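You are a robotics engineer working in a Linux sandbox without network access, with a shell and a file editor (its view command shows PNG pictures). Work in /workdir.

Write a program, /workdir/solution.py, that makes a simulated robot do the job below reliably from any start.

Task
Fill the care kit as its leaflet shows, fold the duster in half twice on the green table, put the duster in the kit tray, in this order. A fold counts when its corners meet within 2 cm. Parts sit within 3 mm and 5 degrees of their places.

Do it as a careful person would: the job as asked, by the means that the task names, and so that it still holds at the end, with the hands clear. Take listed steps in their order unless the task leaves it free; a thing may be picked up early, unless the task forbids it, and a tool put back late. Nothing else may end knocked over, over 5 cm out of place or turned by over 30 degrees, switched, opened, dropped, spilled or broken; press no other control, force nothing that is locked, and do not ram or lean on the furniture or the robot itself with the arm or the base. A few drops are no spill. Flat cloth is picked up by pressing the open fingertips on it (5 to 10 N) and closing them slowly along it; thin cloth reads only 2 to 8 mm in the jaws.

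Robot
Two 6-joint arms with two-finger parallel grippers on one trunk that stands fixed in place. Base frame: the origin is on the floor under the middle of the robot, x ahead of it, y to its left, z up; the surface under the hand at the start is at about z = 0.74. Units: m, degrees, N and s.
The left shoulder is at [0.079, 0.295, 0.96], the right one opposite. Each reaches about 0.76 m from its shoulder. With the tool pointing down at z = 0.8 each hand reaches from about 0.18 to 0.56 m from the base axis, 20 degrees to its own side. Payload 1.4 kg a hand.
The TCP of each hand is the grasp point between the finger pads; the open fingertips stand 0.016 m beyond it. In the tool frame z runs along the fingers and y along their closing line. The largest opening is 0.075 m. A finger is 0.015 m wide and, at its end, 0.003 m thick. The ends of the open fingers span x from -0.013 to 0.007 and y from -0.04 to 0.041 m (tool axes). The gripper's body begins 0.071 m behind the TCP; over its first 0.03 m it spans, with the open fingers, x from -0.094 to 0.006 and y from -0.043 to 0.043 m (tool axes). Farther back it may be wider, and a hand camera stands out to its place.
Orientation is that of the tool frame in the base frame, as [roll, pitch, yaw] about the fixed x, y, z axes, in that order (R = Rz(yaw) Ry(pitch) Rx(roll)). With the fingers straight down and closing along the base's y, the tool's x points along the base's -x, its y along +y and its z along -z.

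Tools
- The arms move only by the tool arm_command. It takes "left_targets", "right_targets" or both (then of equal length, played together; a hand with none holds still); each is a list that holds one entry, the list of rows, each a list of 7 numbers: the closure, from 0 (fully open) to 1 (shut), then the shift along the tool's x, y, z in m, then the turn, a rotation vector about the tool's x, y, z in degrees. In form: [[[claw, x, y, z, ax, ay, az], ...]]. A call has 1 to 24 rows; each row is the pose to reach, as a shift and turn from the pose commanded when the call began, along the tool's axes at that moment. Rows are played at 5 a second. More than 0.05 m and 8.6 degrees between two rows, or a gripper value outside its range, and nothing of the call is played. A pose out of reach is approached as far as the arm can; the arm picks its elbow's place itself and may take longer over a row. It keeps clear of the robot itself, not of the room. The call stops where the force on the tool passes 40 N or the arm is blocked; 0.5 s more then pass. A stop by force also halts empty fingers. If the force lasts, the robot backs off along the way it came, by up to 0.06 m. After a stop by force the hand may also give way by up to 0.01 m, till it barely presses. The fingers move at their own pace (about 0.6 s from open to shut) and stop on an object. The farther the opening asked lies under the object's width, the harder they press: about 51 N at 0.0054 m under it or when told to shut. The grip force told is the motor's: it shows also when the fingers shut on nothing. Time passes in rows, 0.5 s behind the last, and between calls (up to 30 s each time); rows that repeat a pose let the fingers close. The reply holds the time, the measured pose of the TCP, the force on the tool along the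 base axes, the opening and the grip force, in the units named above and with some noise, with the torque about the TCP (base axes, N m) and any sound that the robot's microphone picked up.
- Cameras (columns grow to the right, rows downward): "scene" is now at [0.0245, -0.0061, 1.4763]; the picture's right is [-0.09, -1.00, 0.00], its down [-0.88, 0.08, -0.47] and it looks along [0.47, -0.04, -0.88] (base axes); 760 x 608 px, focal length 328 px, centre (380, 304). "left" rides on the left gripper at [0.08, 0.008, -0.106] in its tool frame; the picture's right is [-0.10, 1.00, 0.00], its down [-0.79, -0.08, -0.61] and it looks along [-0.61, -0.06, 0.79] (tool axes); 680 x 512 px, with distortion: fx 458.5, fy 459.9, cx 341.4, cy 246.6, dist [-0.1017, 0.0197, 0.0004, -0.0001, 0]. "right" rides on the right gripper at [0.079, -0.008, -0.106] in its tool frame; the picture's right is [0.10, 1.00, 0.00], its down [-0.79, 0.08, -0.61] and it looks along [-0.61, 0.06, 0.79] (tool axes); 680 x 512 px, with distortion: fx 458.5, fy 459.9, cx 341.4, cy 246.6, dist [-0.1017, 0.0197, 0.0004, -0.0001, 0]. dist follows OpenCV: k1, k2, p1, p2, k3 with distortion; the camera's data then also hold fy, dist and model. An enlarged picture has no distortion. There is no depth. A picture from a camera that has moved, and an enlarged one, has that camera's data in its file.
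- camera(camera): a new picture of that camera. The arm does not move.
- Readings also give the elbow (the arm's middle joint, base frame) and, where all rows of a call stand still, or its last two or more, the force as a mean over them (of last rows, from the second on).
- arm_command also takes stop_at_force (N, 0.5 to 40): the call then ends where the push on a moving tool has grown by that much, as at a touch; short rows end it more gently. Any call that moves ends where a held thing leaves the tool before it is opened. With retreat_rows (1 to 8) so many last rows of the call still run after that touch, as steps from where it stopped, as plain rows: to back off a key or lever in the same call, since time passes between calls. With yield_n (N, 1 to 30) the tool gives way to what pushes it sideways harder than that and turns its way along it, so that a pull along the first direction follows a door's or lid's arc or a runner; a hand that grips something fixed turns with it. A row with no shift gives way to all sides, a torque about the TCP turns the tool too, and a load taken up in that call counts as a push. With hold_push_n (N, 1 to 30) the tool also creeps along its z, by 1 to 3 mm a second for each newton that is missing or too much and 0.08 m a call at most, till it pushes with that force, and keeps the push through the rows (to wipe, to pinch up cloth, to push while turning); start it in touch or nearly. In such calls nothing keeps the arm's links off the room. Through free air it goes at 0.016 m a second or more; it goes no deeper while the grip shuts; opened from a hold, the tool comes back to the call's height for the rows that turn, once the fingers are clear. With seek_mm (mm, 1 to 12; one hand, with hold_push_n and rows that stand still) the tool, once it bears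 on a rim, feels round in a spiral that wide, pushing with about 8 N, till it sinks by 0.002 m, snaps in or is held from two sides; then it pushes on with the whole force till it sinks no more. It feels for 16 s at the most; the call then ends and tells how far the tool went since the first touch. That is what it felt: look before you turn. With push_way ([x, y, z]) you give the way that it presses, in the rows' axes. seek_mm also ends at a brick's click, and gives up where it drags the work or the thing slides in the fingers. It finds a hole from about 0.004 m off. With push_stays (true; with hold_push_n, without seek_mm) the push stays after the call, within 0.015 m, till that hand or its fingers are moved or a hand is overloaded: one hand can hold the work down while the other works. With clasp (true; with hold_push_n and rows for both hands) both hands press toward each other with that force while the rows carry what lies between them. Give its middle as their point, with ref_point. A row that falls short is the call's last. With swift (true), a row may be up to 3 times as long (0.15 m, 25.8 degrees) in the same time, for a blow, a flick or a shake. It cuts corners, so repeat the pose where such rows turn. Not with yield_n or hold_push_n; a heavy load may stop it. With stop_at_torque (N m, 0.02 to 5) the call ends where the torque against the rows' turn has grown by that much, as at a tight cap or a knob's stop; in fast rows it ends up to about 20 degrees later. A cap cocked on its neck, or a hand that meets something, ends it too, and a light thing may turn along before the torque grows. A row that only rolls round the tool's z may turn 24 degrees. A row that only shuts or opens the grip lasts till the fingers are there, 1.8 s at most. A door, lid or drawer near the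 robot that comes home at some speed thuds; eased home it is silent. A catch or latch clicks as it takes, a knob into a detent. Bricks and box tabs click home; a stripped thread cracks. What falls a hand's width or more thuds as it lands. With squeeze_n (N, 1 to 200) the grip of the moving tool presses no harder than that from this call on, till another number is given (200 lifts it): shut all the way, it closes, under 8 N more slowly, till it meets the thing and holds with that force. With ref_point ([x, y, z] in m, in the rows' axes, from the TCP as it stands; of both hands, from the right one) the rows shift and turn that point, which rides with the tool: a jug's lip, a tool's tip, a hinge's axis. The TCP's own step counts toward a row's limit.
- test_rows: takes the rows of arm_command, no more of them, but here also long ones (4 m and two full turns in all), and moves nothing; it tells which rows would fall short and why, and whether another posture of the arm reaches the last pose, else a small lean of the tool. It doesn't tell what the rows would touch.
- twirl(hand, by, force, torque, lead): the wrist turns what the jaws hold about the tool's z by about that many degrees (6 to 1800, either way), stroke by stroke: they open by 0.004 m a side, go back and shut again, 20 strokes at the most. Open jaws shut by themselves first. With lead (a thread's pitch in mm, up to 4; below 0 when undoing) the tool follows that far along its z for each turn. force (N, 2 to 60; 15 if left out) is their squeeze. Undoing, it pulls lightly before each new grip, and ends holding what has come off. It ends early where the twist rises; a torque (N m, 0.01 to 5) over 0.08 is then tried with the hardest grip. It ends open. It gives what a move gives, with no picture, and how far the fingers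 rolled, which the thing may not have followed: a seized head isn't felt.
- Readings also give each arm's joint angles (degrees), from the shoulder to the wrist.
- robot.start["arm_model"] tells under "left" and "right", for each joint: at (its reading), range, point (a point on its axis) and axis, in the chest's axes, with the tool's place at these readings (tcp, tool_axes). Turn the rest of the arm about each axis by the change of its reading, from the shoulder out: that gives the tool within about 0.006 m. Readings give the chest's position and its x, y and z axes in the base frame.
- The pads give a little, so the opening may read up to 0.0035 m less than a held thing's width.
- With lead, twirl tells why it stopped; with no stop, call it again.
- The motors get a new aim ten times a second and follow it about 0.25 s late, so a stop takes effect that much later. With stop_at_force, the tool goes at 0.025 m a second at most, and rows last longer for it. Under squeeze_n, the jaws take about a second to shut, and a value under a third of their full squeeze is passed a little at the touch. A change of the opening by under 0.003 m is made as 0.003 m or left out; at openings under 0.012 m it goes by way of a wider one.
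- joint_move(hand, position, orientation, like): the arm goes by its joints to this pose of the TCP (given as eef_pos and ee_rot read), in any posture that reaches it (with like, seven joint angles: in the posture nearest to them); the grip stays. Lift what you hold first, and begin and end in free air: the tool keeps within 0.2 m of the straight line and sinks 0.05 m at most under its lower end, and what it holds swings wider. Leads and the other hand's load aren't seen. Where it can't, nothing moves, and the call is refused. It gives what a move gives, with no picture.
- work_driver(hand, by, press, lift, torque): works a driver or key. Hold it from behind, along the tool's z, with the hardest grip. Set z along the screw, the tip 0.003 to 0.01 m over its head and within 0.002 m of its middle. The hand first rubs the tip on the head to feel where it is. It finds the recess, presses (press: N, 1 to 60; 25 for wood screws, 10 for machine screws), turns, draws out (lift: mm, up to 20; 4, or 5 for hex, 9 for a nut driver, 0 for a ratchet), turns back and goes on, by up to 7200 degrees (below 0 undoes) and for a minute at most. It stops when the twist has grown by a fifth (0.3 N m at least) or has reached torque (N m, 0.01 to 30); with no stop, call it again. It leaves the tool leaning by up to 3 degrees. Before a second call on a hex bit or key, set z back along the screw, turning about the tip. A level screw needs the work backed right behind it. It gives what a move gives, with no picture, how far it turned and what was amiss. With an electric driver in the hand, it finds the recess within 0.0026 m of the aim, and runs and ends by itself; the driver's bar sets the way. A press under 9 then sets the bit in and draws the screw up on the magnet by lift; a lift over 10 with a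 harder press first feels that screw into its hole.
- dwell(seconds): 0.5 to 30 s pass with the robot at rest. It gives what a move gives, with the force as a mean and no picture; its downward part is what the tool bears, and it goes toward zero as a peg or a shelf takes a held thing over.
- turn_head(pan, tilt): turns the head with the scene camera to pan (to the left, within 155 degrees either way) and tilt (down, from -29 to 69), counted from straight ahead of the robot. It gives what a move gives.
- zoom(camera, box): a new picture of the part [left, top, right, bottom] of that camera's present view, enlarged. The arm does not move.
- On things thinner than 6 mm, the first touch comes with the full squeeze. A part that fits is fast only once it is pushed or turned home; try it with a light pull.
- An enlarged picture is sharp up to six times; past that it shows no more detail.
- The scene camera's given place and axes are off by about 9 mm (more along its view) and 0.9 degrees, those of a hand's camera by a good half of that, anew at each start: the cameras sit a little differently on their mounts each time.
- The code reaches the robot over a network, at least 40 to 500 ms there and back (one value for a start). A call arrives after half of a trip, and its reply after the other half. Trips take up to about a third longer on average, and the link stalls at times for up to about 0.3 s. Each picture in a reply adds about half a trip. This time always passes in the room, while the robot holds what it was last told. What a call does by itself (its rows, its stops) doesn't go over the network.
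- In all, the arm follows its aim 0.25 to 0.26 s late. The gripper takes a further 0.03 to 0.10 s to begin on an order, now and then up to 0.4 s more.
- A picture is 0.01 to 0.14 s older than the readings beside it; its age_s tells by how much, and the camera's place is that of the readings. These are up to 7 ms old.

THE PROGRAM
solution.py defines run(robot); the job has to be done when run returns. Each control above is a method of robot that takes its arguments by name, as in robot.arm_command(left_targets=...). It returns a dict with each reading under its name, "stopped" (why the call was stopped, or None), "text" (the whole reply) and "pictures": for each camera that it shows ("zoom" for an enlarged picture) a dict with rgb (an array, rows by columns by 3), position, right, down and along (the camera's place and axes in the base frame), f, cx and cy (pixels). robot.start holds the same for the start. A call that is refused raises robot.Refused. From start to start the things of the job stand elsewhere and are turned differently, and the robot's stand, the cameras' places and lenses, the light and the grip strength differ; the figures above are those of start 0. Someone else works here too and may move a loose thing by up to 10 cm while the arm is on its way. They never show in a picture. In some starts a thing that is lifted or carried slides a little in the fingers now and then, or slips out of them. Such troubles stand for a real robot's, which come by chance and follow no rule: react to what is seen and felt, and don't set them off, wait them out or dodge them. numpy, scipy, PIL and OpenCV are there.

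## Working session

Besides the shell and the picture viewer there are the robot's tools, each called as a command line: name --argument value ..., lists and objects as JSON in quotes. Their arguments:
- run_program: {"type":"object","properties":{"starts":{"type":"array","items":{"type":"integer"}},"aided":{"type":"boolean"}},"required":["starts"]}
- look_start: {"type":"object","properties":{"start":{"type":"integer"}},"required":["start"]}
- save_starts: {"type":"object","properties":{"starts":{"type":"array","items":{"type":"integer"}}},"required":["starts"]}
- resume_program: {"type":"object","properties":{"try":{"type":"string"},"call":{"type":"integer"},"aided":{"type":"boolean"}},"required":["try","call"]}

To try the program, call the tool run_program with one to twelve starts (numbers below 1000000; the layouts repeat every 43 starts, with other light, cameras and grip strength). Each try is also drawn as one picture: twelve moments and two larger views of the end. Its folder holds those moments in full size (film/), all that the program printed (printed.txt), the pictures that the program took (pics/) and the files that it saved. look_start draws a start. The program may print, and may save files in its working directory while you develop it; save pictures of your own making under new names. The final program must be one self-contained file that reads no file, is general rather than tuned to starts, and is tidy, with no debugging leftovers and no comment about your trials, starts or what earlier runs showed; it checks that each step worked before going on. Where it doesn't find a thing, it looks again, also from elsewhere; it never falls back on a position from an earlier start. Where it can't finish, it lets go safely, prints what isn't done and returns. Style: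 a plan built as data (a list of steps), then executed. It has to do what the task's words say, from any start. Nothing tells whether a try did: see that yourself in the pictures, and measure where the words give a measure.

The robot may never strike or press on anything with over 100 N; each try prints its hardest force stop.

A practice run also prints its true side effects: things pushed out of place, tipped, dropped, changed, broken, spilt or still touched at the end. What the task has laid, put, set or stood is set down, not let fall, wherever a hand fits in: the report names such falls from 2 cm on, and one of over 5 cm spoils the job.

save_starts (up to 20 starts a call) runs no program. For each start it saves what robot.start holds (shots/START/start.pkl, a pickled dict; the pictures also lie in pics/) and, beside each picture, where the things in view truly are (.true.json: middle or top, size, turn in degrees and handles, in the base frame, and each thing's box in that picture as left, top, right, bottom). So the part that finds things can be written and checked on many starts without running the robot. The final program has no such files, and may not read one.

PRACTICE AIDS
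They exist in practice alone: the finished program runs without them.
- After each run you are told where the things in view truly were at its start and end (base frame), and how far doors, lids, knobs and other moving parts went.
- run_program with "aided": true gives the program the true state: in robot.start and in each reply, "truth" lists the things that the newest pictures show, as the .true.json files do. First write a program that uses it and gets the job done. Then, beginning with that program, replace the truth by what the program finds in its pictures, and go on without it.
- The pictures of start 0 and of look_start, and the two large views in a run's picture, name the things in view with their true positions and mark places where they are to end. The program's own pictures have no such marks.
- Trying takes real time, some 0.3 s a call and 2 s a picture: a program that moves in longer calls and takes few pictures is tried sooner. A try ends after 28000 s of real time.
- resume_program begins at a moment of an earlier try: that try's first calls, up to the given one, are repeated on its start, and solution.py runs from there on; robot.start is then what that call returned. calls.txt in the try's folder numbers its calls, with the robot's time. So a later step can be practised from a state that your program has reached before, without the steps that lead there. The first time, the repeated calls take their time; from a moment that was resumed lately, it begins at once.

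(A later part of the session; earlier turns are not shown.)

```bash
cd /workdir && cat runs/019_start0/log.txt | cut -c1-250
```

```text
facing lean 10* w 0.037 first bad sep None | every row is in reach
facing lean 10* w 0.075 first bad sep None | every row is in reach
facing lean 20 w 0.037 first bad sep None | every row is in reach
facing lean 20 w 0.075 first bad sep None | every row is in reach
facing lean 28 w 0.037 first bad sep None | every row is in reach
facing lean 28 w 0.075 first bad sep None | every row is in reach
facing lean 36 w 0.037 first bad sep None | every row is in reach
facing lean 36 w 0.075 first bad sep None | every row is in reach
T far right lean 6 near lean 10 hd 0 w 0.037 first bad sep None | 
T far right lean 6 near lean 10 hd -20 w 0.037 first bad sep None | right hand would fall short: row 1, 2 (row 1: joint 4 at its end (1 is at the shoulder); short by 0.029 m and 7.0 degrees; another posture of the arm reaches the last pos
T far right lean 6 near lean 10 hd 20 w 0.037 first bad sep None | 
T far right lean 6 near lean 20 hd 0 w 0.037 first bad sep None | 
T far right lean 6 near lean 20 hd -20 w 0.037 first bad sep None | 
T far right lean 6 near lean 20 hd 20 w 0.037 first bad sep None | 
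T far right lean 6 near lean 30 hd 0 w 0.037 first bad sep None | 
T far right lean 6 near lean 30 hd -20 w 0.037 first bad sep None | 
T far right lean 6 near lean 30 hd 20 w 0.037 first bad sep None | 
T far right lean 24 near lean 10 hd 0 w 0.037 first bad sep 0.15 | 
T far right lean 24 near lean 10 hd -20 w 0.037 first bad sep 0.15 | 
T far right lean 24 near lean 10 hd 20 w 0.037 first bad sep 0.14 | 
T far right lean 24 near lean 20 hd 0 w 0.037 first bad sep 0.11 | 
T far right lean 24 near lean 20 hd -20 w 0.037 first bad sep 0.11 | 
T far right lean 24 near lean 20 hd 20 w 0.037 first bad sep 0.1 | 
T far right lean 24 near lean 30 hd 0 w 0.037 first bad sep 0.07 | 
T far right lean 24 near lean 30 hd -20 w 0.037 first bad sep 0.08 | 
T far right lean 24 near lean 30 hd 20 w 0.037 first bad sep 0.06 | 
tandem near 0 far 16 w 0.037 first bad sep None | right hand would fall short: row 1, 15, 16, 17, 18, 19, 20, 21, 22, 23 (row 1: the arm would meet the robot's body; short by 0.376 m and 43.0 degrees; no clear posture re
tandem near 0 far 30 w 0.037 first bad sep None | right hand would fall short: row 1, 10, 11, 12, 13, 14, 15, 16, 17, 18, 19, 20, 21, 22, 23 (row 1: the arm would meet the robot's body; short by 0.376 m and 43.0 degrees;
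tandem near 15 far 16 w 0.037 first bad sep None | right hand would fall short: row 1, 2, 3, 4, 5, 6, 7, 8, 9, 10, 11, 12, 13, 14, 15, 16, 17, 18, 19, 20, 21, 22, 23 (row 1: the arm would meet the robot's body; short by 0
tandem near 15 far 30 w 0.037 first bad sep None | right hand would fall short: row 1, 2, 3, 4, 5, 6, 7, 8, 9, 10, 11, 12, 13, 14, 15, 16, 17, 18, 19, 20, 21, 22, 23 (row 1: the arm would meet the robot's body; short by 0
tandem near 30 far 16 w 0.037 first bad sep None | right hand would fall short: row 1, 2, 3, 4, 5, 6, 7, 8, 9, 10, 11, 12, 13, 14, 15, 16, 17, 18, 19, 20, 21, 22, 23 (row 1: the arm would meet the robot's body; short by 0
tandem near 30 far 30 w 0.037 first bad sep None | right hand would fall short: row 1, 2, 3, 4, 5, 6, 7, 8, 9, 10, 11, 12, 13, 14, 15, 16, 17, 18, 19, 20, 21, 22, 23 (row 1: the arm would meet the robot's body; short by 0
offset facing lean 10 w 0.037 first bad sep None | left hand would fall short: row 1, 2, 3, 4, 5, 6, 7, 8, 9, 10, 11, 12, 13, 14, 15, 16, 17, 18, 19 (row 1: the arm would meet the robot's body; short by 0.35 m and 94.0 de
offset facing lean 20 w 0.037 first bad sep None | left hand would fall short: row 1, 2, 3, 4, 5, 6, 7, 8, 9, 10, 11, 12, 13, 14, 15, 16, 17, 18, 19 (row 1: the arm would meet the robot's body; short by 0.376 m and 101.0 
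offset facing lean 30 w 0.037 first bad sep None | left hand would fall short: row 1, 2, 3, 4, 5, 6, 7, 8, 9, 10, 11, 12, 13, 14, 15, 16, 17, 18, 19 (row 1: the arm would meet the robot's body; short by 0.383 m and 104.0 
V45 lean 10 w 0.037 first bad sep None | right hand would fall short: row 1, 2, 3, 4, 5, 6, 7, 8, 9, 10, 11, 12, 13, 14, 15, 16, 17, 18, 19 (row 1: joint 6 at its end (1 is at the shoulder); short by 0.397 m and
V45 lean 20 w 0.037 first bad sep None | left hand would fall short: row 1, 2, 3, 4, 5, 6, 7, 8, 9, 10, 11, 12, 13, 14, 15, 16, 17, 18, 19 (row 1: the arm would meet the robot's body; short by 0.39 m and 78.0 de
V45 lean 30 w 0.037 first bad sep None | left hand would fall short: row 1, 2, 3, 4, 5, 6, 7, 8, 9, 10, 11, 12, 13, 14, 15, 16, 17, 18, 19 (row 1: the arm would meet the robot's body; short by 0.409 m and 83.0 d
real 37
```

```bash
cd /workdir; ls; wc -l src/*.py dev/*.py; cat mk.sh lg.sh
```

```text
__pycache__
dev
lg.sh
mk.sh
pics
runs
shots
solution.py
src
start0
summ.py
     8 src/a_head.py
   116 src/b_geom.py
   121 src/c_view.py
   152 src/d_things.py
   250 src/e_arm.py
    87 src/g_cell.py
    89 dev/base.py
    38 dev/devx.py
    22 dev/e1.py
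    41 dev/e2.py
    18 dev/e3.py
    12 dev/e4.py
    38 dev/e5.py
    25 dev/kin0.py
    21 dev/lib.py
    15 dev/mont.py
    18 dev/t1.py
     9 dev/t10.py
    20 dev/t11.py
    47 dev/t12.py
    46 dev/t13.py
    28 dev/t14.py
     9 dev/t15.py
    26 dev/t16.py
    29 dev/t2.py
    33 dev/t20.py
     5 dev/t21.py
    10 dev/t3.py
    46 dev/t4.py
    33 dev/t5.py
    11 dev/t6.py
    12 dev/t7.py
     8 dev/t8.py
    21 dev/t9.py
    55 dev/vis.py
    45 dev/x1.py
    37 dev/x2.py
    68 dev/x3.py
    65 dev/x4.py
    29 dev/x5.py
    16 dev/x6.py
     5 dev/x7.py
    27 dev/x8.py
    77 dev/xc.py
  1888 total
#!/bin/sh
cd /workdir; cat src/*.py dev/devx.py "$@" > solution.py; python3 -m py_compile solution.py
#!/bin/sh
# lg.sh run [pattern-to-drop]
for d in /workdir/runs/$1_start*; do echo "== ${d##*start}"; grep -v "^start\|^real${2:+\\|$2}" $d/log.txt | cut -c1-220; grep -h "out of reach\|stopped in" $d/replies.txt | cut -c1-150 | head -3; done
```

```bash
cd /workdir; cat src/a_head.py src/b_geom.py src/c_view.py src/d_things.py
```

```text
"""Fill the care kit as its leaflet shows, fold the duster twice and lay it in the kit tray."""
from collections import namedtuple

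import cv2
import numpy as np
from scipy import ndimage
from scipy.spatial.transform import Rotation

# ---------------------------------------------------------------- geometry

UP = np.array([0.0, 0.0, 1.0])
TABLE_Z = 0.74


def unit(v):
    v = np.asarray(v, float)
    return v / np.maximum(np.linalg.norm(v, axis=-1, keepdims=True), 1e-12)


def norm(v):
    return np.linalg.norm(v, axis=-1)


def at_height(p, z):
    return np.array([p[0], p[1], z])


def flat(v):
    return at_height(v, 0.0)


def bearing(v):
    return np.degrees(np.arctan2(v[1], v[0]))


def turned(rotvec):
    return cv2.Rodrigues(np.asarray(rotvec, float))[0]


def about_z(degrees):
    return turned(UP * np.radians(degrees))


def rotvec_of(matrix):
    return Rotation.from_matrix(matrix).as_rotvec()


def segment(a, b, n):
    """Points along a straight edge, with their tangents."""
    a, b = np.asarray(a, float), np.asarray(b, float)
    return a + (b - a) * (np.arange(n)[:, None] + 0.5) / n, np.tile(unit(b - a), (n, 1))


def arc(centre, radius, n, start=0.0, end=2 * np.pi, axes=np.eye(3)):
    """Points along a circular edge, with their tangents."""
    a = (start + (np.arange(n) + 0.5) / n * (end - start))[:, None]
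    return (centre + radius * (np.cos(a) * axes[0] + np.sin(a) * axes[1]),
            np.cos(a) * axes[1] - np.sin(a) * axes[0])


def joined(edges):
    return np.vstack([e[0] for e in edges]), np.vstack([e[1] for e in edges])


def slopes(function, x, steps):
    """How a function changes along each of the steps, as columns."""
    value = function(x)
    return np.stack([(function(x + step * 1e-3) - value) / 1e-3 for step in steps], 1)


def solve(residuals, x, mean, spread, scale, rounds=4):
    """Robust Gauss-Newton fit of x under a Gaussian prior, given as deviations or as a covariance.

    Returns x and its covariance.
    """
    root = np.diag(spread) if np.ndim(spread) == 1 else np.linalg.cholesky(spread)
    x, firmness = np.array(x, float), np.eye(len(x))
    for _ in range(rounds):
        r = residuals(x)
        if not len(r):
            break
        jacobian = slopes(residuals, x, root.T)
        weighted = jacobian.T / (scale ** 2 + r ** 2)
        firmness = weighted @ jacobian + np.eye(len(x))
        x -= root @ np.linalg.solve(firmness, weighted @ r + np.linalg.solve(root, x - mean))
    return x, root @ np.linalg.solve(firmness, root.T)


class Pose(namedtuple("Pose", "at axes")):
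    """A place and an attitude; the columns of `axes` are the frame's x, y and z."""

    def shifted(self, by):
        return Pose(self.at + by, self.axes)

    def raised_to(self, z):
        return Pose(at_height(self.at, max(z, self.at[2])), self.axes)

    def outward(self, points):
        return self.at + np.asarray(points) @ self.axes.T

    def inward(self, points):
        return (np.asarray(points) - self.at) @ self.axes

    def turned_about(self, point, turn):
        return Pose(point + turn @ (self.at - point), turn @ self.axes)

    def toward(self, other, share):
        return Pose(self.at + (other.at - self.at) * share,
                    self.axes @ turned(rotvec_of(self.axes.T @ other.axes) * share))

    def gap(self, other):
        """The shift and the rotation vector that lead to the other pose, in this one's axes."""
        return np.r_[self.inward(other.at), rotvec_of(self.axes.T @ other.axes)]


def attitude(heading, lean):
    """The tool pointing down, its tip leaning toward the heading, its closing line level."""
    return about_z(heading) @ turned([0.0, np.radians(180 - lean), 0.0])


def placing(tool_point, at, axes):
    """The pose that brings a point of the tool to a place."""
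    return Pose(at - axes @ tool_point, axes)

# ---------------------------------------------------------------- pictures

class View:
    """A picture and its camera. The columns of `axes` are right, down and along.

    `tones` holds log brightness and the log ratios of red and of blue to green, less the colour cast.
    """

    def __init__(self, picture, cast=(0.0, 0.0)):
        self.rgb = np.asarray(picture["rgb"], np.float32)
        self.eye = np.array(picture["position"], float)
        self.axes = Rotation.from_matrix(np.array([picture[k] for k in ("right", "down", "along")]).T).as_matrix()
        self.focal = np.array([picture["f"], picture.get("fy", picture["f"])])
        self.centre = np.array([picture["cx"], picture["cy"]]) - 0.5
        self.lens = np.array(picture.get("dist", (0.0, 0.0)), float)[:2]
        self.size = np.array(self.rgb.shape[1::-1])
        self.smooth = cv2.GaussianBlur(self.rgb, (0, 0), 0.9)
        red, green, blue = np.log(cv2.GaussianBlur(self.rgb, (0, 0), 1.2) + 8).transpose(2, 0, 1)
        self.tones = np.dstack([green, red - green - cast[0], blue - green - cast[1]]).astype(np.float32)

    def placed(self, eye, axes):
        view = object.__new__(View)
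        view.__dict__.update(self.__dict__, eye=eye, axes=axes)
        return view

    def nudged(self, x):
        """The same picture, its camera shifted and turned along its own axes."""
        return self.placed(self.eye + self.axes @ x[:3], self.axes @ turned(x[3:6]))

    def bend(self, n):
        r2 = np.minimum((n * n).sum(-1, keepdims=True), 2.0)
        return 1 + self.lens[0] * r2 + self.lens[1] * r2 * r2

    def project(self, points):
        v = (np.asarray(points) - self.eye) @ self.axes
        n = v[..., :2] / np.maximum(v[..., 2:], 1e-3)
        return n * self.bend(n) * self.focal + self.centre

    def ray(self, pixels):
        n = seen = (np.asarray(pixels, float) - self.centre) / self.focal
        for _ in range(6):
            n = seen / self.bend(n)
        return np.concatenate([n, np.ones_like(n[..., :1])], -1) @ self.axes.T

    def on_plane(self, pixels, z):
        ray = self.ray(pixels)
        return self.eye + ray * (z - self.eye[2]) / np.minimum(ray[..., 2:], -1e-3)

    def shows(self, pixels, margin=2):
        return ((pixels >= margin) & (pixels < self.size - 1 - margin)).all(-1)

    def pixels_per_mm(self, point):
        return self.focal[0] * 1e-3 / ((point - self.eye) @ self.axes[:, 2])

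    def normals(self, points, tangents):
        """Where edge points appear, and the direction across the edge there."""
        pixels = self.project(points)
        along = unit(self.project(points + tangents * 1e-4) - pixels)
        return pixels, np.stack([-along[:, 1], along[:, 0]], 1)


def sample(image, pixels):
    """The image's values at a two-dimensional array of pixels."""
    pixels = np.clip(pixels, -1, 4000).astype(np.float32)
    parts = [cv2.remap(image, pixels[i:i + 30000], None, cv2.INTER_LINEAR, borderMode=cv2.BORDER_REPLICATE)
             for i in range(0, len(pixels), 30000)]
    return np.concatenate(parts).reshape(*pixels.shape[:2], -1)


def largest_patch(mask):
    count, labels, stats, _ = cv2.connectedComponentsWithStats(mask.astype(np.uint8))
    return labels == 1 + stats[1:, cv2.CC_STAT_AREA].argmax() if count > 1 else np.zeros(mask.shape, bool)


def border(mask):
    """The pixels round a mask's largest patch, in order."""
    contours = cv2.findContours(mask.astype(np.uint8), cv2.RETR_EXTERNAL, cv2.CHAIN_APPROX_NONE)[0]
    return max(contours, key=cv2.contourArea)[:, 0].astype(float) if contours else np.zeros((0, 2))


Edges = namedtuple("Edges", "index pixels normals")


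def find_edges(view, points, tangents, reach, image=None, free=None):
    """For each point of a model edge, the strongest edge in the picture within `reach` pixels across it."""
    image = view.smooth if image is None else image
    pixels, normals = view.normals(points, tangents)
    offsets = np.arange(-reach - 0.5, reach + 0.6, 0.5)
    profile = sample(image, pixels[:, None] + normals[:, None] * offsets[:, None])
    slope = norm(profile[:, 2:] - profile[:, :-2])
    peak = np.clip(slope.argmax(1), 1, slope.shape[1] - 2)
    before, top, after = (slope[np.arange(len(peak)), peak + k] for k in (-1, 0, 1))
    offset = offsets[peak + 1] + 0.25 * (before - after) / np.minimum(before - 2 * top + after, -1e-6)
    good = (top >= before) & (top >= after) & (top > 1.5) & view.shows(pixels, reach + 1)
    if free is not None:
        good &= sample(free, pixels[:, None])[:, 0, 0] > 0.5
    return Edges(np.flatnonzero(good), (pixels + normals * offset[:, None])[good], normals[good])


def misfit(view, points, edges):
    """How many pixels the model's points lie off the edges found for them."""
    return ((view.project(points[edges.index]) - edges.pixels) * edges.normals).sum(1)


def best_shift(view, points, tangents, reach, image=None, free=None):
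    """The shift in pixels that lays a model's edges best on the picture's."""
    image = view.smooth if image is None else image
    pixels, normals = view.normals(points, tangents)
    step = max(1.5, reach / 25)
    image = cv2.GaussianBlur(image, (0, 0), step / 1.5)
    steps = np.arange(-reach, reach + 0.1, step)
    shifts = np.stack(np.meshgrid(steps, steps), -1).reshape(-1, 1, 2)
    at = pixels + shifts
    across = norm(sample(image, at + normals * step) - sample(image, at - normals * step))
    along = norm(sample(image, at + normals[:, ::-1] * (step, -step)) - sample(image, at - normals[:, ::-1] * (step, -step)))
    worth = (across - along) / (across + along + 12) * view.shows(at)
    if free is not None:
        worth *= sample(free, at)[..., 0]
    return shifts[worth.sum(1).argmax(), 0]


# ---------------------------------------------------------------- table and duster

TABLE_SIZE = np.array([0.616, 0.897])
TABLE_TONE = np.array([-0.12, -0.12])
DUSTER_SIDE = 0.323
DUSTER_Z = TABLE_Z + 0.001


def colour_cast(view):
    """The camera's colour cast, judged by the green table top."""
    pixels = np.stack(np.meshgrid(*(np.arange(0, n, 4) for n in view.size)), -1)
    level, red, blue = view.tones[::4, ::4].transpose(2, 0, 1)
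    spot = view.on_plane(pixels, TABLE_Z)
    table = ((np.abs(spot[..., 0] - 0.53) < 0.3) & (np.abs(spot[..., 1]) < 0.55) & (level > 4.2)
             & (np.abs(red + blue + 0.26) < 0.09) & (np.abs(red - blue - 0.03) < 0.25))
    if table.sum() < 50:
        return np.zeros(2)
    return np.array([np.median(red[table]), np.median(blue[table])]) - TABLE_TONE


def greenness(view):
    """About 1 on the green table, lit or in shadow, and 0 on everything else."""
    red, blue = view.tones[..., 1], view.tones[..., 2]
    return np.clip((-red - blue - 0.09) / 0.1, 0, 1) * np.clip((0.22 - red + blue) / 0.1, 0, 1)


def yellowness(view):
    """About 1 on the yellow duster and 0 on the table, the tray and the robot."""
    red, blue = view.tones[..., 1], view.tones[..., 2]
    return np.clip((-blue - 0.27) / 0.14, 0, 1) * np.clip((-red - blue - 0.27) / 0.1, 0, 1)


def table_corners(place):
    signs = np.array([[-1, 1], [-1, -1], [1, -1], [1, 1]])
    corners = np.c_[signs * TABLE_SIZE / 2, np.zeros(4)] @ about_z(np.degrees(place[2])).T
    return corners + (place[0], place[1], TABLE_Z)


def table_edges(place, near_side=True):
    c = table_corners(place)
    return joined([segment(c[i], c[(i + 1) % 4], 80) for i in range(0 if near_side else 1, 4)])


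def find_table(view):
    """The table's middle and turn, roughly, or None."""
    cell, best = 0.005, (0.25, None)
    inner, outer = (np.round((TABLE_SIZE + grown) / cell / 2).astype(int) * 2 for grown in (0.0, 0.06))
    band = np.pad(np.pad(np.zeros(inner - 12), 6, constant_values=1), 6, constant_values=-1).astype(np.float32)
    grid = np.stack(np.meshgrid(np.arange(-0.1, 1.3, cell), np.arange(-0.9, 0.9, cell), [TABLE_Z], indexing="ij"), -1)[:, :, 0]
    for turn in range(-20, 21, 2):
        spots = grid @ about_z(turn).T
        score = cv2.matchTemplate(sample(greenness(view), view.project(spots))[..., 0], band, cv2.TM_CCORR)
        score /= (band > 0).sum()
        if score.max() > best[0]:
            row, column = np.array(np.unravel_index(score.argmax(), score.shape)) + outer // 2
            best = score.max(), np.r_[spots[row, column, :2], np.radians(turn)]
    return best[1]


def fit_table(wide, close, place):
    """Lays the table's rim on its pictures. Returns the table's place and the scene camera's mounting error.

    The robot's stand may hide the near side, so that side counts only at the end, and only where it agrees.
    """
    mean = np.r_[np.zeros(6), place]
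    sigma = np.r_[0.005, 0.005, 0.009, [0.009] * 3, 0.1, 0.1, 0.1]
    x, green = mean, {id(view): greenness(view) for view in [wide] + close}
    for views, reach, near_side in (([wide], 9, False), ([wide], 4, False), (close, 6, False), (close, 3, False),
                                    (close, 5, True), (close, 3, True)):
        points, tangents = table_edges(x[6:], near_side)
        seen = []
        for view in views:
            edges = find_edges(view.nudged(x), points, tangents, reach, green[id(view)] * 100)
            sides = edges.pixels[:, None] + edges.normals[:, None] * np.array([-7, -4, 4, 7])[:, None]
            across = sample(green[id(view)], sides)[..., 0] if len(sides) else np.zeros((0, 4))
            clean = (across[:, :2].min(1) > 0.7) & (across[:, 2:].max(1) < 0.4)
            seen.append((view, Edges(*(part[clean] for part in edges))))

        def residuals(x):
            points = table_edges(x[6:], near_side)[0]
            return np.concatenate([misfit(view.nudged(x), points, edges) for view, edges in seen])

        x = solve(residuals, x, mean, sigma, reach / 3)[0]
    return x[6:], x[:6], int((np.abs(residuals(x)) < 1).sum())


def duster_rim(view, z=DUSTER_Z):
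    """The duster's outline on the table, anticlockwise with a point every 4 mm, or None."""
    mask = cv2.morphologyEx((yellowness(view) > 0.5).astype(np.uint8), cv2.MORPH_OPEN, np.ones((3, 3)))
    pixels = border(mask)
    if len(pixels) < 100:
        return None
    points = ndimage.gaussian_filter1d(view.on_plane(pixels, z), 2, axis=0, mode="wrap")
    way = np.r_[0, np.cumsum(norm(np.diff(points, axis=0)))]
    points = np.stack([np.interp(np.arange(0, way[-1], 0.004), way, c) for c in points.T], 1)
    tangents = unit(np.roll(points, -1, 0) - np.roll(points, 1, 0))
    edges = find_edges(view, points, tangents, 3)
    points[edges.index] = view.on_plane(edges.pixels, z)
    return points, tangents



def duster_corners(rim):
    """The four corners on an outline: near left, near right, far right, far left."""
    points = rim[0]
    turn = (cv2.minAreaRect((points[:, :2] * 1000).astype(np.float32))[2] + 45) % 90 - 45
    corners = []
    for way in (135, 225, 315, 45):
        tip = (points @ about_z(turn + way)[:, 0]).argmax()
        sides = [points[(tip + sign * np.arange(2, 7)) % len(points), :2] for sign in (-1, 1)]
        normals = np.array([np.linalg.svd(side - side.mean(0))[2][1] for side in sides])
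        offsets = [normal @ (side.mean(0) - points[tip, :2]) for normal, side in zip(normals, sides)]
        step = np.linalg.lstsq(normals, offsets, rcond=0.3)[0]
        corners.append(points[tip] + np.r_[step, 0.0] * (norm(step) < 0.006))
    return np.array(corners)


def fingertip_pixels(view, expected):
    """Where the two dark fingertips end in a picture that has the duster behind them, or None."""
    level, tips = view.smooth.max(2), []
    for column, row in expected.astype(int):
        left, top = max(column - 110, 0), max(row - 110, 0)
        window = level[top:row + 130, left:column + 110]
        dark, light = np.percentile(window, 3), np.median(window[:40])
        rows, columns = np.nonzero(largest_patch(window < (2 * dark + light) / 3))
        if light < 1.7 * dark or len(rows) < 500 or rows.min() < 5:
            return None
        tips.append([left + columns[rows <= rows.min() + 4].mean(), top + rows.min() - 1.0])
    return np.array(tips)


def contrast(view):
    """The picture as colour more than brightness, so that shadows count for little."""
    return view.tones * np.float32([25, 150, 150])


def fit_edges(view, prior, edges, free, least=40):
    """The nudge that lays known edges on a picture and its covariance, or None if too few of them match."""
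    colours = contrast(view)
    wander = view.focal[0] * np.sqrt(np.trace(prior[3:, 3:]) + np.trace(prior[:3, :3]) / 0.3 ** 2)
    x = np.zeros(6)
    if wander > 15:
        shift = best_shift(view, *edges, min(3 * wander, 90), colours, free)
        x[3:5] = shift[::-1] * (1, -1) / view.focal
    for reach in [r for r in (20, 13, 9) if r < 2 * wander] + [6, 4, 3]:
        found = find_edges(view.nudged(x), *edges, reach, colours if reach > 4 else None, free)
        x, spread = solve(lambda x: misfit(view.nudged(x), edges[0], found), x, np.zeros(6), prior, reach / 3)
    matching = (np.abs(misfit(view.nudged(x), edges[0], found)) < 1.2).sum()
    if matching < max(least, 0.6 * len(found.index)):
        return None
    return x, np.linalg.inv((np.linalg.inv(spread) + 7 * np.linalg.inv(prior)) / 8)
```

```bash
cd /workdir; cat src/e_arm.py src/g_cell.py
```

```text
# ---------------------------------------------------------------- the arms

WIDEST = 0.075
WRIST = np.array([-0.044, 0.0, -0.1663])
UPPER_ARM, FOREARM, WRIST_LINK, SHOULDER_OUT = 0.264, 0.2522, 0.074, 0.02
FINGERTIP = np.array([0.003, 0.0, 0.016])
TIP_CORNERS = np.array([[0.005, -0.0392, 0.016], [0.005, 0.0392, 0.016]])
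# A finger's sections from its tip back: z, thickness, and x of its two edges.
FINGER = np.array([[0.016, 0.0035, -0.003, 0.006], [0.011, 0.0045, -0.008, 0.006],
                   [-0.010, 0.0085, -0.022, 0.006], [-0.054, 0.025, -0.052, 0.006], [-0.071, 0.027, -0.066, 0.006]])

# What the readings leave out, and how large each part of it may be.
JOINTS, SAG, BASE_SHIFT, BASE_TURN, LINKS, MOUNT = (slice(a, b) for a, b in
                                                    ((0, 6), (6, 9), (9, 12), (12, 15), (15, 18), (18, 24)))
BIAS_SPREAD = np.r_[0.012, 0.025, 0.025, 0.045, 0.035, 0.035, 0.035, 0.06, 0.1,
                    0.014, 0.01, 0.005, 0.007, 0.014, 0.007, [0.002] * 3, [0.004] * 3, [0.007] * 3]
PLAY = np.diag(np.r_[[0.0006] * 3, [0.002] * 3] ** 2)


def finger_points(opening, side):
    """Points all over one finger, in the tool frame."""
    z = np.r_[np.arange(0.016, -0.02, -0.004), np.arange(-0.02, -0.072, -0.0085)]
    thick, back, front = (np.interp(-z, -FINGER[:, 0], column) for column in FINGER.T[1:])
    return np.vstack([np.c_[back + (front - back) * a, side * (opening / 2 + thick * b), z]
                      for a in np.linspace(0, 1, 6) for b in (0, 1)])


def box_points(low, high, pitch=0.012):
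    return np.stack(np.meshgrid(*(np.linspace(a, b, 2 + int((b - a) / pitch)) for a, b in zip(low, high))), -1).reshape(-1, 3)


class Arm:
    """One arm. Its readings are some degrees off, so it learns their bias from what its camera sees."""

    def __init__(self, name, start):
        self.name, self.side = name, 1 if name == "left" else -1
        self.base = np.array([0.06, 0.3 * self.side, 0.96])
        self.bias, self.doubt = np.zeros(len(BIAS_SPREAD)), np.diag(BIAS_SPREAD ** 2)
        self.opening = WIDEST
        self.update(start)

    def update(self, reply):
        angles = reply[self.name + "_ee_rot"]
        self.reading = Pose(np.array(reply[self.name + "_eef_pos"], float),
                            Rotation.from_euler("xyz", angles, degrees=True).as_matrix())
        self.width = reply[self.name + "_gripper_width"]
        self.force = np.array(reply[self.name + "_ft_force"], float)

    def skeleton(self, reading):
        """Shoulder, elbow, the two wrist joints, and the axis that the arm bends about."""
        wrist = reading.outward(WRIST)
        ahead = unit(flat(wrist - self.base))
        across = np.cross(UP, ahead)
        pitch = wrist - WRIST_LINK * unit(reading.axes[:, 2] - across * (reading.axes[:, 2] @ across))
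        shoulder = self.base + SHOULDER_OUT * ahead
        span, line = norm(pitch - shoulder), unit(pitch - shoulder)
        along = (span ** 2 + UPPER_ARM ** 2 - FOREARM ** 2) / (2 * span)
        elbow = shoulder + line * along + np.cross(line, across) * np.sqrt(max(UPPER_ARM ** 2 - along ** 2, 0.0))
        return shoulder, elbow, pitch, wrist, across

    def true(self, reading, bias=None):
        """Where the tool is when it reads so."""
        bias = self.bias if bias is None else bias
        *chain, across = self.skeleton(reading)
        links = unit(np.diff(chain, axis=0))
        axes = UP, across, across, across, np.cross(across, links[2]), reading.axes[:, 2]
        weight = reading.outward([-0.03, 0.0, -0.11])
        turns = bias[JOINTS].copy()
        turns[1:4] += bias[SAG] * ((weight - chain[:3]) @ np.cross(across, UP))
        pose = reading.shifted(bias[LINKS] @ links)
        for point, axis, turn in reversed(list(zip([self.base, *chain, chain[3]], axes, turns))):
            pose = pose.turned_about(point, turned(axis * turn))
        return pose.turned_about(self.base, turned(bias[BASE_TURN])).shifted(bias[BASE_SHIFT])

    def aim(self, pose):
        """What the tool has to read to be at a pose."""
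        reading = pose
        for _ in range(3):
            got = self.true(reading)
            reading = Pose(reading.at + pose.at - got.at, pose.axes @ got.axes.T @ reading.axes)
        return reading

    @property
    def pose(self):
        return self.true(self.reading)

    def leeway(self, pose):
        """How far a pose is inside the arm's limits, a degree of a joint counting as 2 mm. Below 0 it is outside."""
        reading = self.aim(pose)
        shoulder, elbow, pitch, wrist, across = self.skeleton(reading)
        link, forearm, span = unit(wrist - pitch), unit(pitch - elbow), norm(pitch - shoulder)
        bend = np.degrees(np.arctan2(np.cross(forearm, link) @ across, forearm @ link))
        roll = np.degrees(np.arccos(np.clip(reading.axes[:, 0] @ np.cross(across, link), -1, 1)))
        return min(UPPER_ARM + FOREARM - span, span - 0.13, norm(flat(wrist - self.base)) - 0.09,
                   0.002 * (80 - abs(bend)), 0.002 * (118 - roll))

    def reaches(self, pose, spare=0.01):
        return self.leeway(pose) > spare

    def drawn_in(self, pose):
        """The pose, moved toward the arm's base as far as its reach requires."""
        inward = unit(flat(self.base - pose.at))
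        nearer = (pose.shifted(inward * way) for way in np.arange(0, 0.2, 0.004))
        return next((p for p in nearer if self.reaches(p)), pose)

    def heading_to(self, point):
        return bearing(point - self.base)

    def camera(self, view, bias):
        """Where the camera was that took a picture at the present reading."""
        tool = self.true(self.reading, bias)
        axes = tool.axes @ turned(bias[MOUNT][3:]) @ self.reading.axes.T @ view.axes
        return Pose(tool.outward(self.reading.inward(view.eye) + bias[MOUNT][:3]), axes)

    def free_of_hand(self, view):
        """1 where the picture shows the room, 0 where it may show the hand itself."""
        free, pose = np.ones(view.size[::-1], np.float32), self.pose
        shapes = [finger_points(self.width, side) for side in (-1, 1)]
        for shape in shapes + [box_points((-0.09, -0.068, -0.085), (0.008, 0.068, -0.062))]:
            hull = cv2.convexHull(np.round(view.project(pose.outward(shape))).astype(np.int32))
            cv2.fillConvexPoly(free, hull, 0.0)
            cv2.polylines(free, [hull], True, 0.0, int(6 * view.pixels_per_mm(pose.at)))
        return free

    def learn_tips(self, view, pixels):
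        """Takes in where the corners of the open fingertips appear in a picture."""
        def residuals(bias):
            corners = self.true(self.reading, bias).outward(TIP_CORNERS)
            return (view.placed(*self.camera(view, bias)).project(corners) - pixels).ravel()

        for scale in (40.0, 8.0):
            bias = solve(residuals, self.bias, self.bias, self.doubt, scale, 8)[0]
        self.bias, self.doubt = solve(residuals, bias, self.bias, self.doubt, 1.5)

    def learn(self, view, fit):
        """Takes in a picture of known things and returns it in its true place, or None if they don't match.

        `fit` gets the picture where it should be and the covariance of that; it returns a nudge and its covariance.
        """
        expected = self.camera(view, self.bias)
        slope = slopes(lambda bias: expected.gap(self.camera(view, bias)), self.bias, np.eye(len(self.bias)) * 0.01) / 0.01
        prior = slope @ self.doubt @ slope.T + PLAY
        view = view.placed(*expected)
        found = fit(view, prior)
        if found is None or found[0] @ np.linalg.solve(prior, found[0]) > 60:
            return None
        gain = self.doubt @ slope.T @ np.linalg.inv(prior)
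        self.bias = self.bias + gain @ found[0]
        self.doubt = self.doubt - gain @ (prior - found[1]) @ gain.T
        return view.nudged(found[0])


# ---------------------------------------------------------------- moving and looking

ROWS_A_CALL = 24
TRAVEL_Z = 0.88


def row_count(start, end, step, degrees):
    gap = start.gap(end)
    return int(max(norm(gap[:3]) / step, np.degrees(norm(gap[3:])) / degrees)) + 1


class Trouble(Exception):
    """Something that the job needs has not worked."""


class Body:
    """The robot's controls, in true poses."""

    def __init__(self, robot):
        self.robot = robot
        self.left, self.right = self.arms = Arm("left", robot.start), Arm("right", robot.start)
        self.stopped = None

    def call(self, control, **arguments):
        reply = getattr(self.robot, control)(**arguments)
        for arm in self.arms:
            arm.update(reply)
        self.stopped = reply["stopped"]

    def picture(self, camera, box=None):
        if box is None:
            return self.robot.camera(camera=camera)["pictures"][camera]
        return self.robot.zoom(camera=camera, box=[int(v) for v in box])["pictures"]["zoom"]

    def play(self, rows, **options):
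        """Plays, for each arm, rows of (reading, opening). Returns whether they ran to their end."""
        while any(rows.values()):
            lead_in = max(row_count(arm.reading, steps[0][0], 0.045, 8) for arm, steps in rows.items())
            targets = {}
            for arm, steps in rows.items():
                steps[:1] = [(arm.reading.toward(steps[0][0], (i + 1) / lead_in), steps[0][1]) for i in range(lead_in)]
                gaps = [(arm.reading.gap(reading), opening) for reading, opening in steps[:ROWS_A_CALL]]
                targets[arm.name + "_targets"] = [[[float(1 - opening / WIDEST), *gap[:3].tolist(), *np.degrees(gap[3:]).tolist()]
                                                   for gap, opening in gaps]]
                arm.opening = gaps[-1][1]
                del steps[:ROWS_A_CALL]
            self.call("arm_command", **targets, **options)
            if self.stopped:
                return False
        return True

    def move(self, paths, step=0.03, **options):
        """Takes each arm through its poses in straight lines, the arms in step with each other."""
        rows = {arm: [(arm.reading, arm.opening)] for arm in paths}
        for poses in zip(*paths.values()):
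            legs = {arm: (rows[arm][-1][0], arm.aim(pose)) for arm, pose in zip(paths, poses)}
            count = max(row_count(a, b, step, 6.5) for a, b in legs.values())
            for arm, (a, b) in legs.items():
                rows[arm] += [(a.toward(b, (i + 1) / count), arm.opening) for i in range(count)]
        return self.play({arm: steps[1:] for arm, steps in rows.items()}, **options)

    def settle(self, poses, within=0.001, tries=3):
        """Corrects what the soft joints have left of a move."""
        for _ in range(tries):
            gaps = {arm: arm.pose.gap(pose) for arm, pose in poses.items()}
            off = {arm: [poses[arm]] for arm, gap in gaps.items() if norm(gap[:3]) + 0.06 * norm(gap[3:]) > within}
            if not off or not self.move(off, step=0.01):
                return

    def grip(self, arms, opening, rows=1, **options):
        steps = {arm: [(arm.reading, w) for w in np.linspace(arm.opening, opening, rows + 1)[1:]] for arm in arms}
        return self.play(steps, **options)

    def travel(self, arm, pose, height=TRAVEL_Z):
        """Goes up, over everything on the table, and down to a pose."""
        start, end = arm.pose.raised_to(height), pose.raised_to(height)
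        ring = min(0.25, *(norm(flat(p.at - arm.base)) for p in (start, end)))
        path = [start.toward(end, share) for share in np.linspace(0, 1, 5)]
        path = [p.shifted(unit(flat(p.at - arm.base)) * max(0.0, ring - norm(flat(p.at - arm.base)))) for p in path]
        if not self.move({arm: [arm.drawn_in(p) for p in path] + [pose]}, step=0.04):
            raise Trouble(f"the {arm.name} arm was stopped on its way: {self.stopped}")

    def park(self, arm):
        """Takes an arm aside, out of the head's view of the table."""
        pose = Pose(arm.base + (0.07, 0.26 * arm.side, 0.02), attitude(75 * arm.side, 0))
        if norm(arm.pose.at - pose.at) > 0.05:
            self.travel(arm, pose)


def leaning(arm, tool_point, at, turn=0.0, least=0, most=56):
    """The least leaning pose within reach that brings a point of the tool to a place, or None."""
    for lean in range(least, most + 1, 2):
        pose = placing(tool_point, at, attitude(arm.heading_to(at) + turn, lean))
        if arm.reaches(pose):
            return pose
    return None


# ---------------------------------------------------------------- the workplace

HEAD_TILT = 54
# Where each hand looks at the duster from: ahead and outward of its middle, height, turn and lean.
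SIGHTS = ((-0.10, 0.04, 0.97, 0, 0), (-0.03, 0.0, 0.93, 35, 10), (-0.14, 0.10, 0.89, 0, 28), (0.03, 0.10, 0.90, -30, 20),
          (0.08, 0.03, 0.88, 0, 30), (-0.06, -0.10, 0.88, 0, 14), (-0.10, 0.02, 0.88, -35, 4))


class Cell(Body):
    """The robot with what it knows of its table."""

    def __init__(self, robot):
        super().__init__(robot)
        self.head = self.table = self.rim = None
        self.mount, self.casts = np.zeros(6), {}

    def from_head(self, at=None, half_width=0.28):
        """A picture from the head, whole or enlarged about a point."""
        box = None
        if at is not None:
            half = np.array([1.0, 0.8]) * half_width * 1000 * self.head.pixels_per_mm(at)
            middle = np.clip(self.head.project(at), half, self.head.size - half)
            box = np.r_[middle - half, middle + half]
        return View(self.picture("scene", box), self.casts["scene"]).nudged(self.mount)

    def from_hand(self, arm, box=None):
        """A picture from a hand, in the place that its readings give."""
        return View(self.picture(arm.name, box), self.casts.get(arm.name, (0.0, 0.0)))

    def survey_table(self):
        for arm in self.arms:
            self.park(arm)
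        for pan, tilt in ((0, HEAD_TILT), (0, HEAD_TILT + 8), (10, HEAD_TILT), (-10, HEAD_TILT)):
            self.call("turn_head", pan=pan, tilt=tilt)
            picture = self.picture("scene")
            self.casts["scene"] = colour_cast(View(picture))
            self.head, self.mount = View(picture, self.casts["scene"]), np.zeros(6)
            place = find_table(self.head)
            if place is None:
                continue
            close = [self.from_head(at_height(place, TABLE_Z) + (x, y, 0)) for x in (-0.16, 0.16) for y in (0.25, -0.25)]
            self.table, self.mount, matching = fit_table(self.head, close, place)
            if matching > 120:
                self.head = self.head.nudged(self.mount)
                return
        raise Trouble("the green table was not found")

    def survey_duster(self):
        rim = duster_rim(self.from_head())
        if rim is None:
            raise Trouble("the duster was not found")
        self.rim = duster_rim(self.from_head(rim[0].mean(0), 0.27))

    def landmarks(self):
        points, tangents = table_edges(self.table)
        open_side = (points[:, 0] < self.table[0]) | (points[:, 1] > self.table[1] + 0.2)
        return joined([self.rim, (points[open_side], tangents[open_side])])

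    def sight(self, arm):
        """A picture from a hand, from which its arm learns where it truly is. None if nothing known is in it."""
        return arm.learn(self.from_hand(arm),
                         lambda view, prior: fit_edges(view, prior, self.landmarks(), arm.free_of_hand(view)))

    def find_fingertips(self, arm):
        middle = self.rim[0].mean(0)
        for height, back in ((0.88, 0.08), (0.91, 0.1), (0.86, 0.04)):
            self.travel(arm, leaning(arm, np.zeros(3), at_height(middle - back * unit(flat(middle - arm.base)), height)))
            view = self.from_hand(arm, (150, 66, 530, 352))
            pixels = fingertip_pixels(view, view.project(arm.reading.outward(TIP_CORNERS)))
            if pixels is not None:
                return arm.learn_tips(view, pixels)
        raise Trouble(f"the {arm.name} fingertips could not be made out")

    def calibrate(self, arm):
        self.grip([arm], WIDEST)
        self.find_fingertips(arm)
        middle, seen = flat(self.rim[0].mean(0)), 0
        for ahead, outward, height, turn, lean in SIGHTS:
            pose = leaning(arm, np.zeros(3), middle + (ahead, outward * arm.side, height), turn * arm.side, lean)
            if pose is not None:
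                self.travel(arm, pose)
                seen += self.sight(arm) is not None
        self.park(arm)
        if seen < 4:
            raise Trouble(f"the {arm.name} hand's camera did not recognise the table")
```

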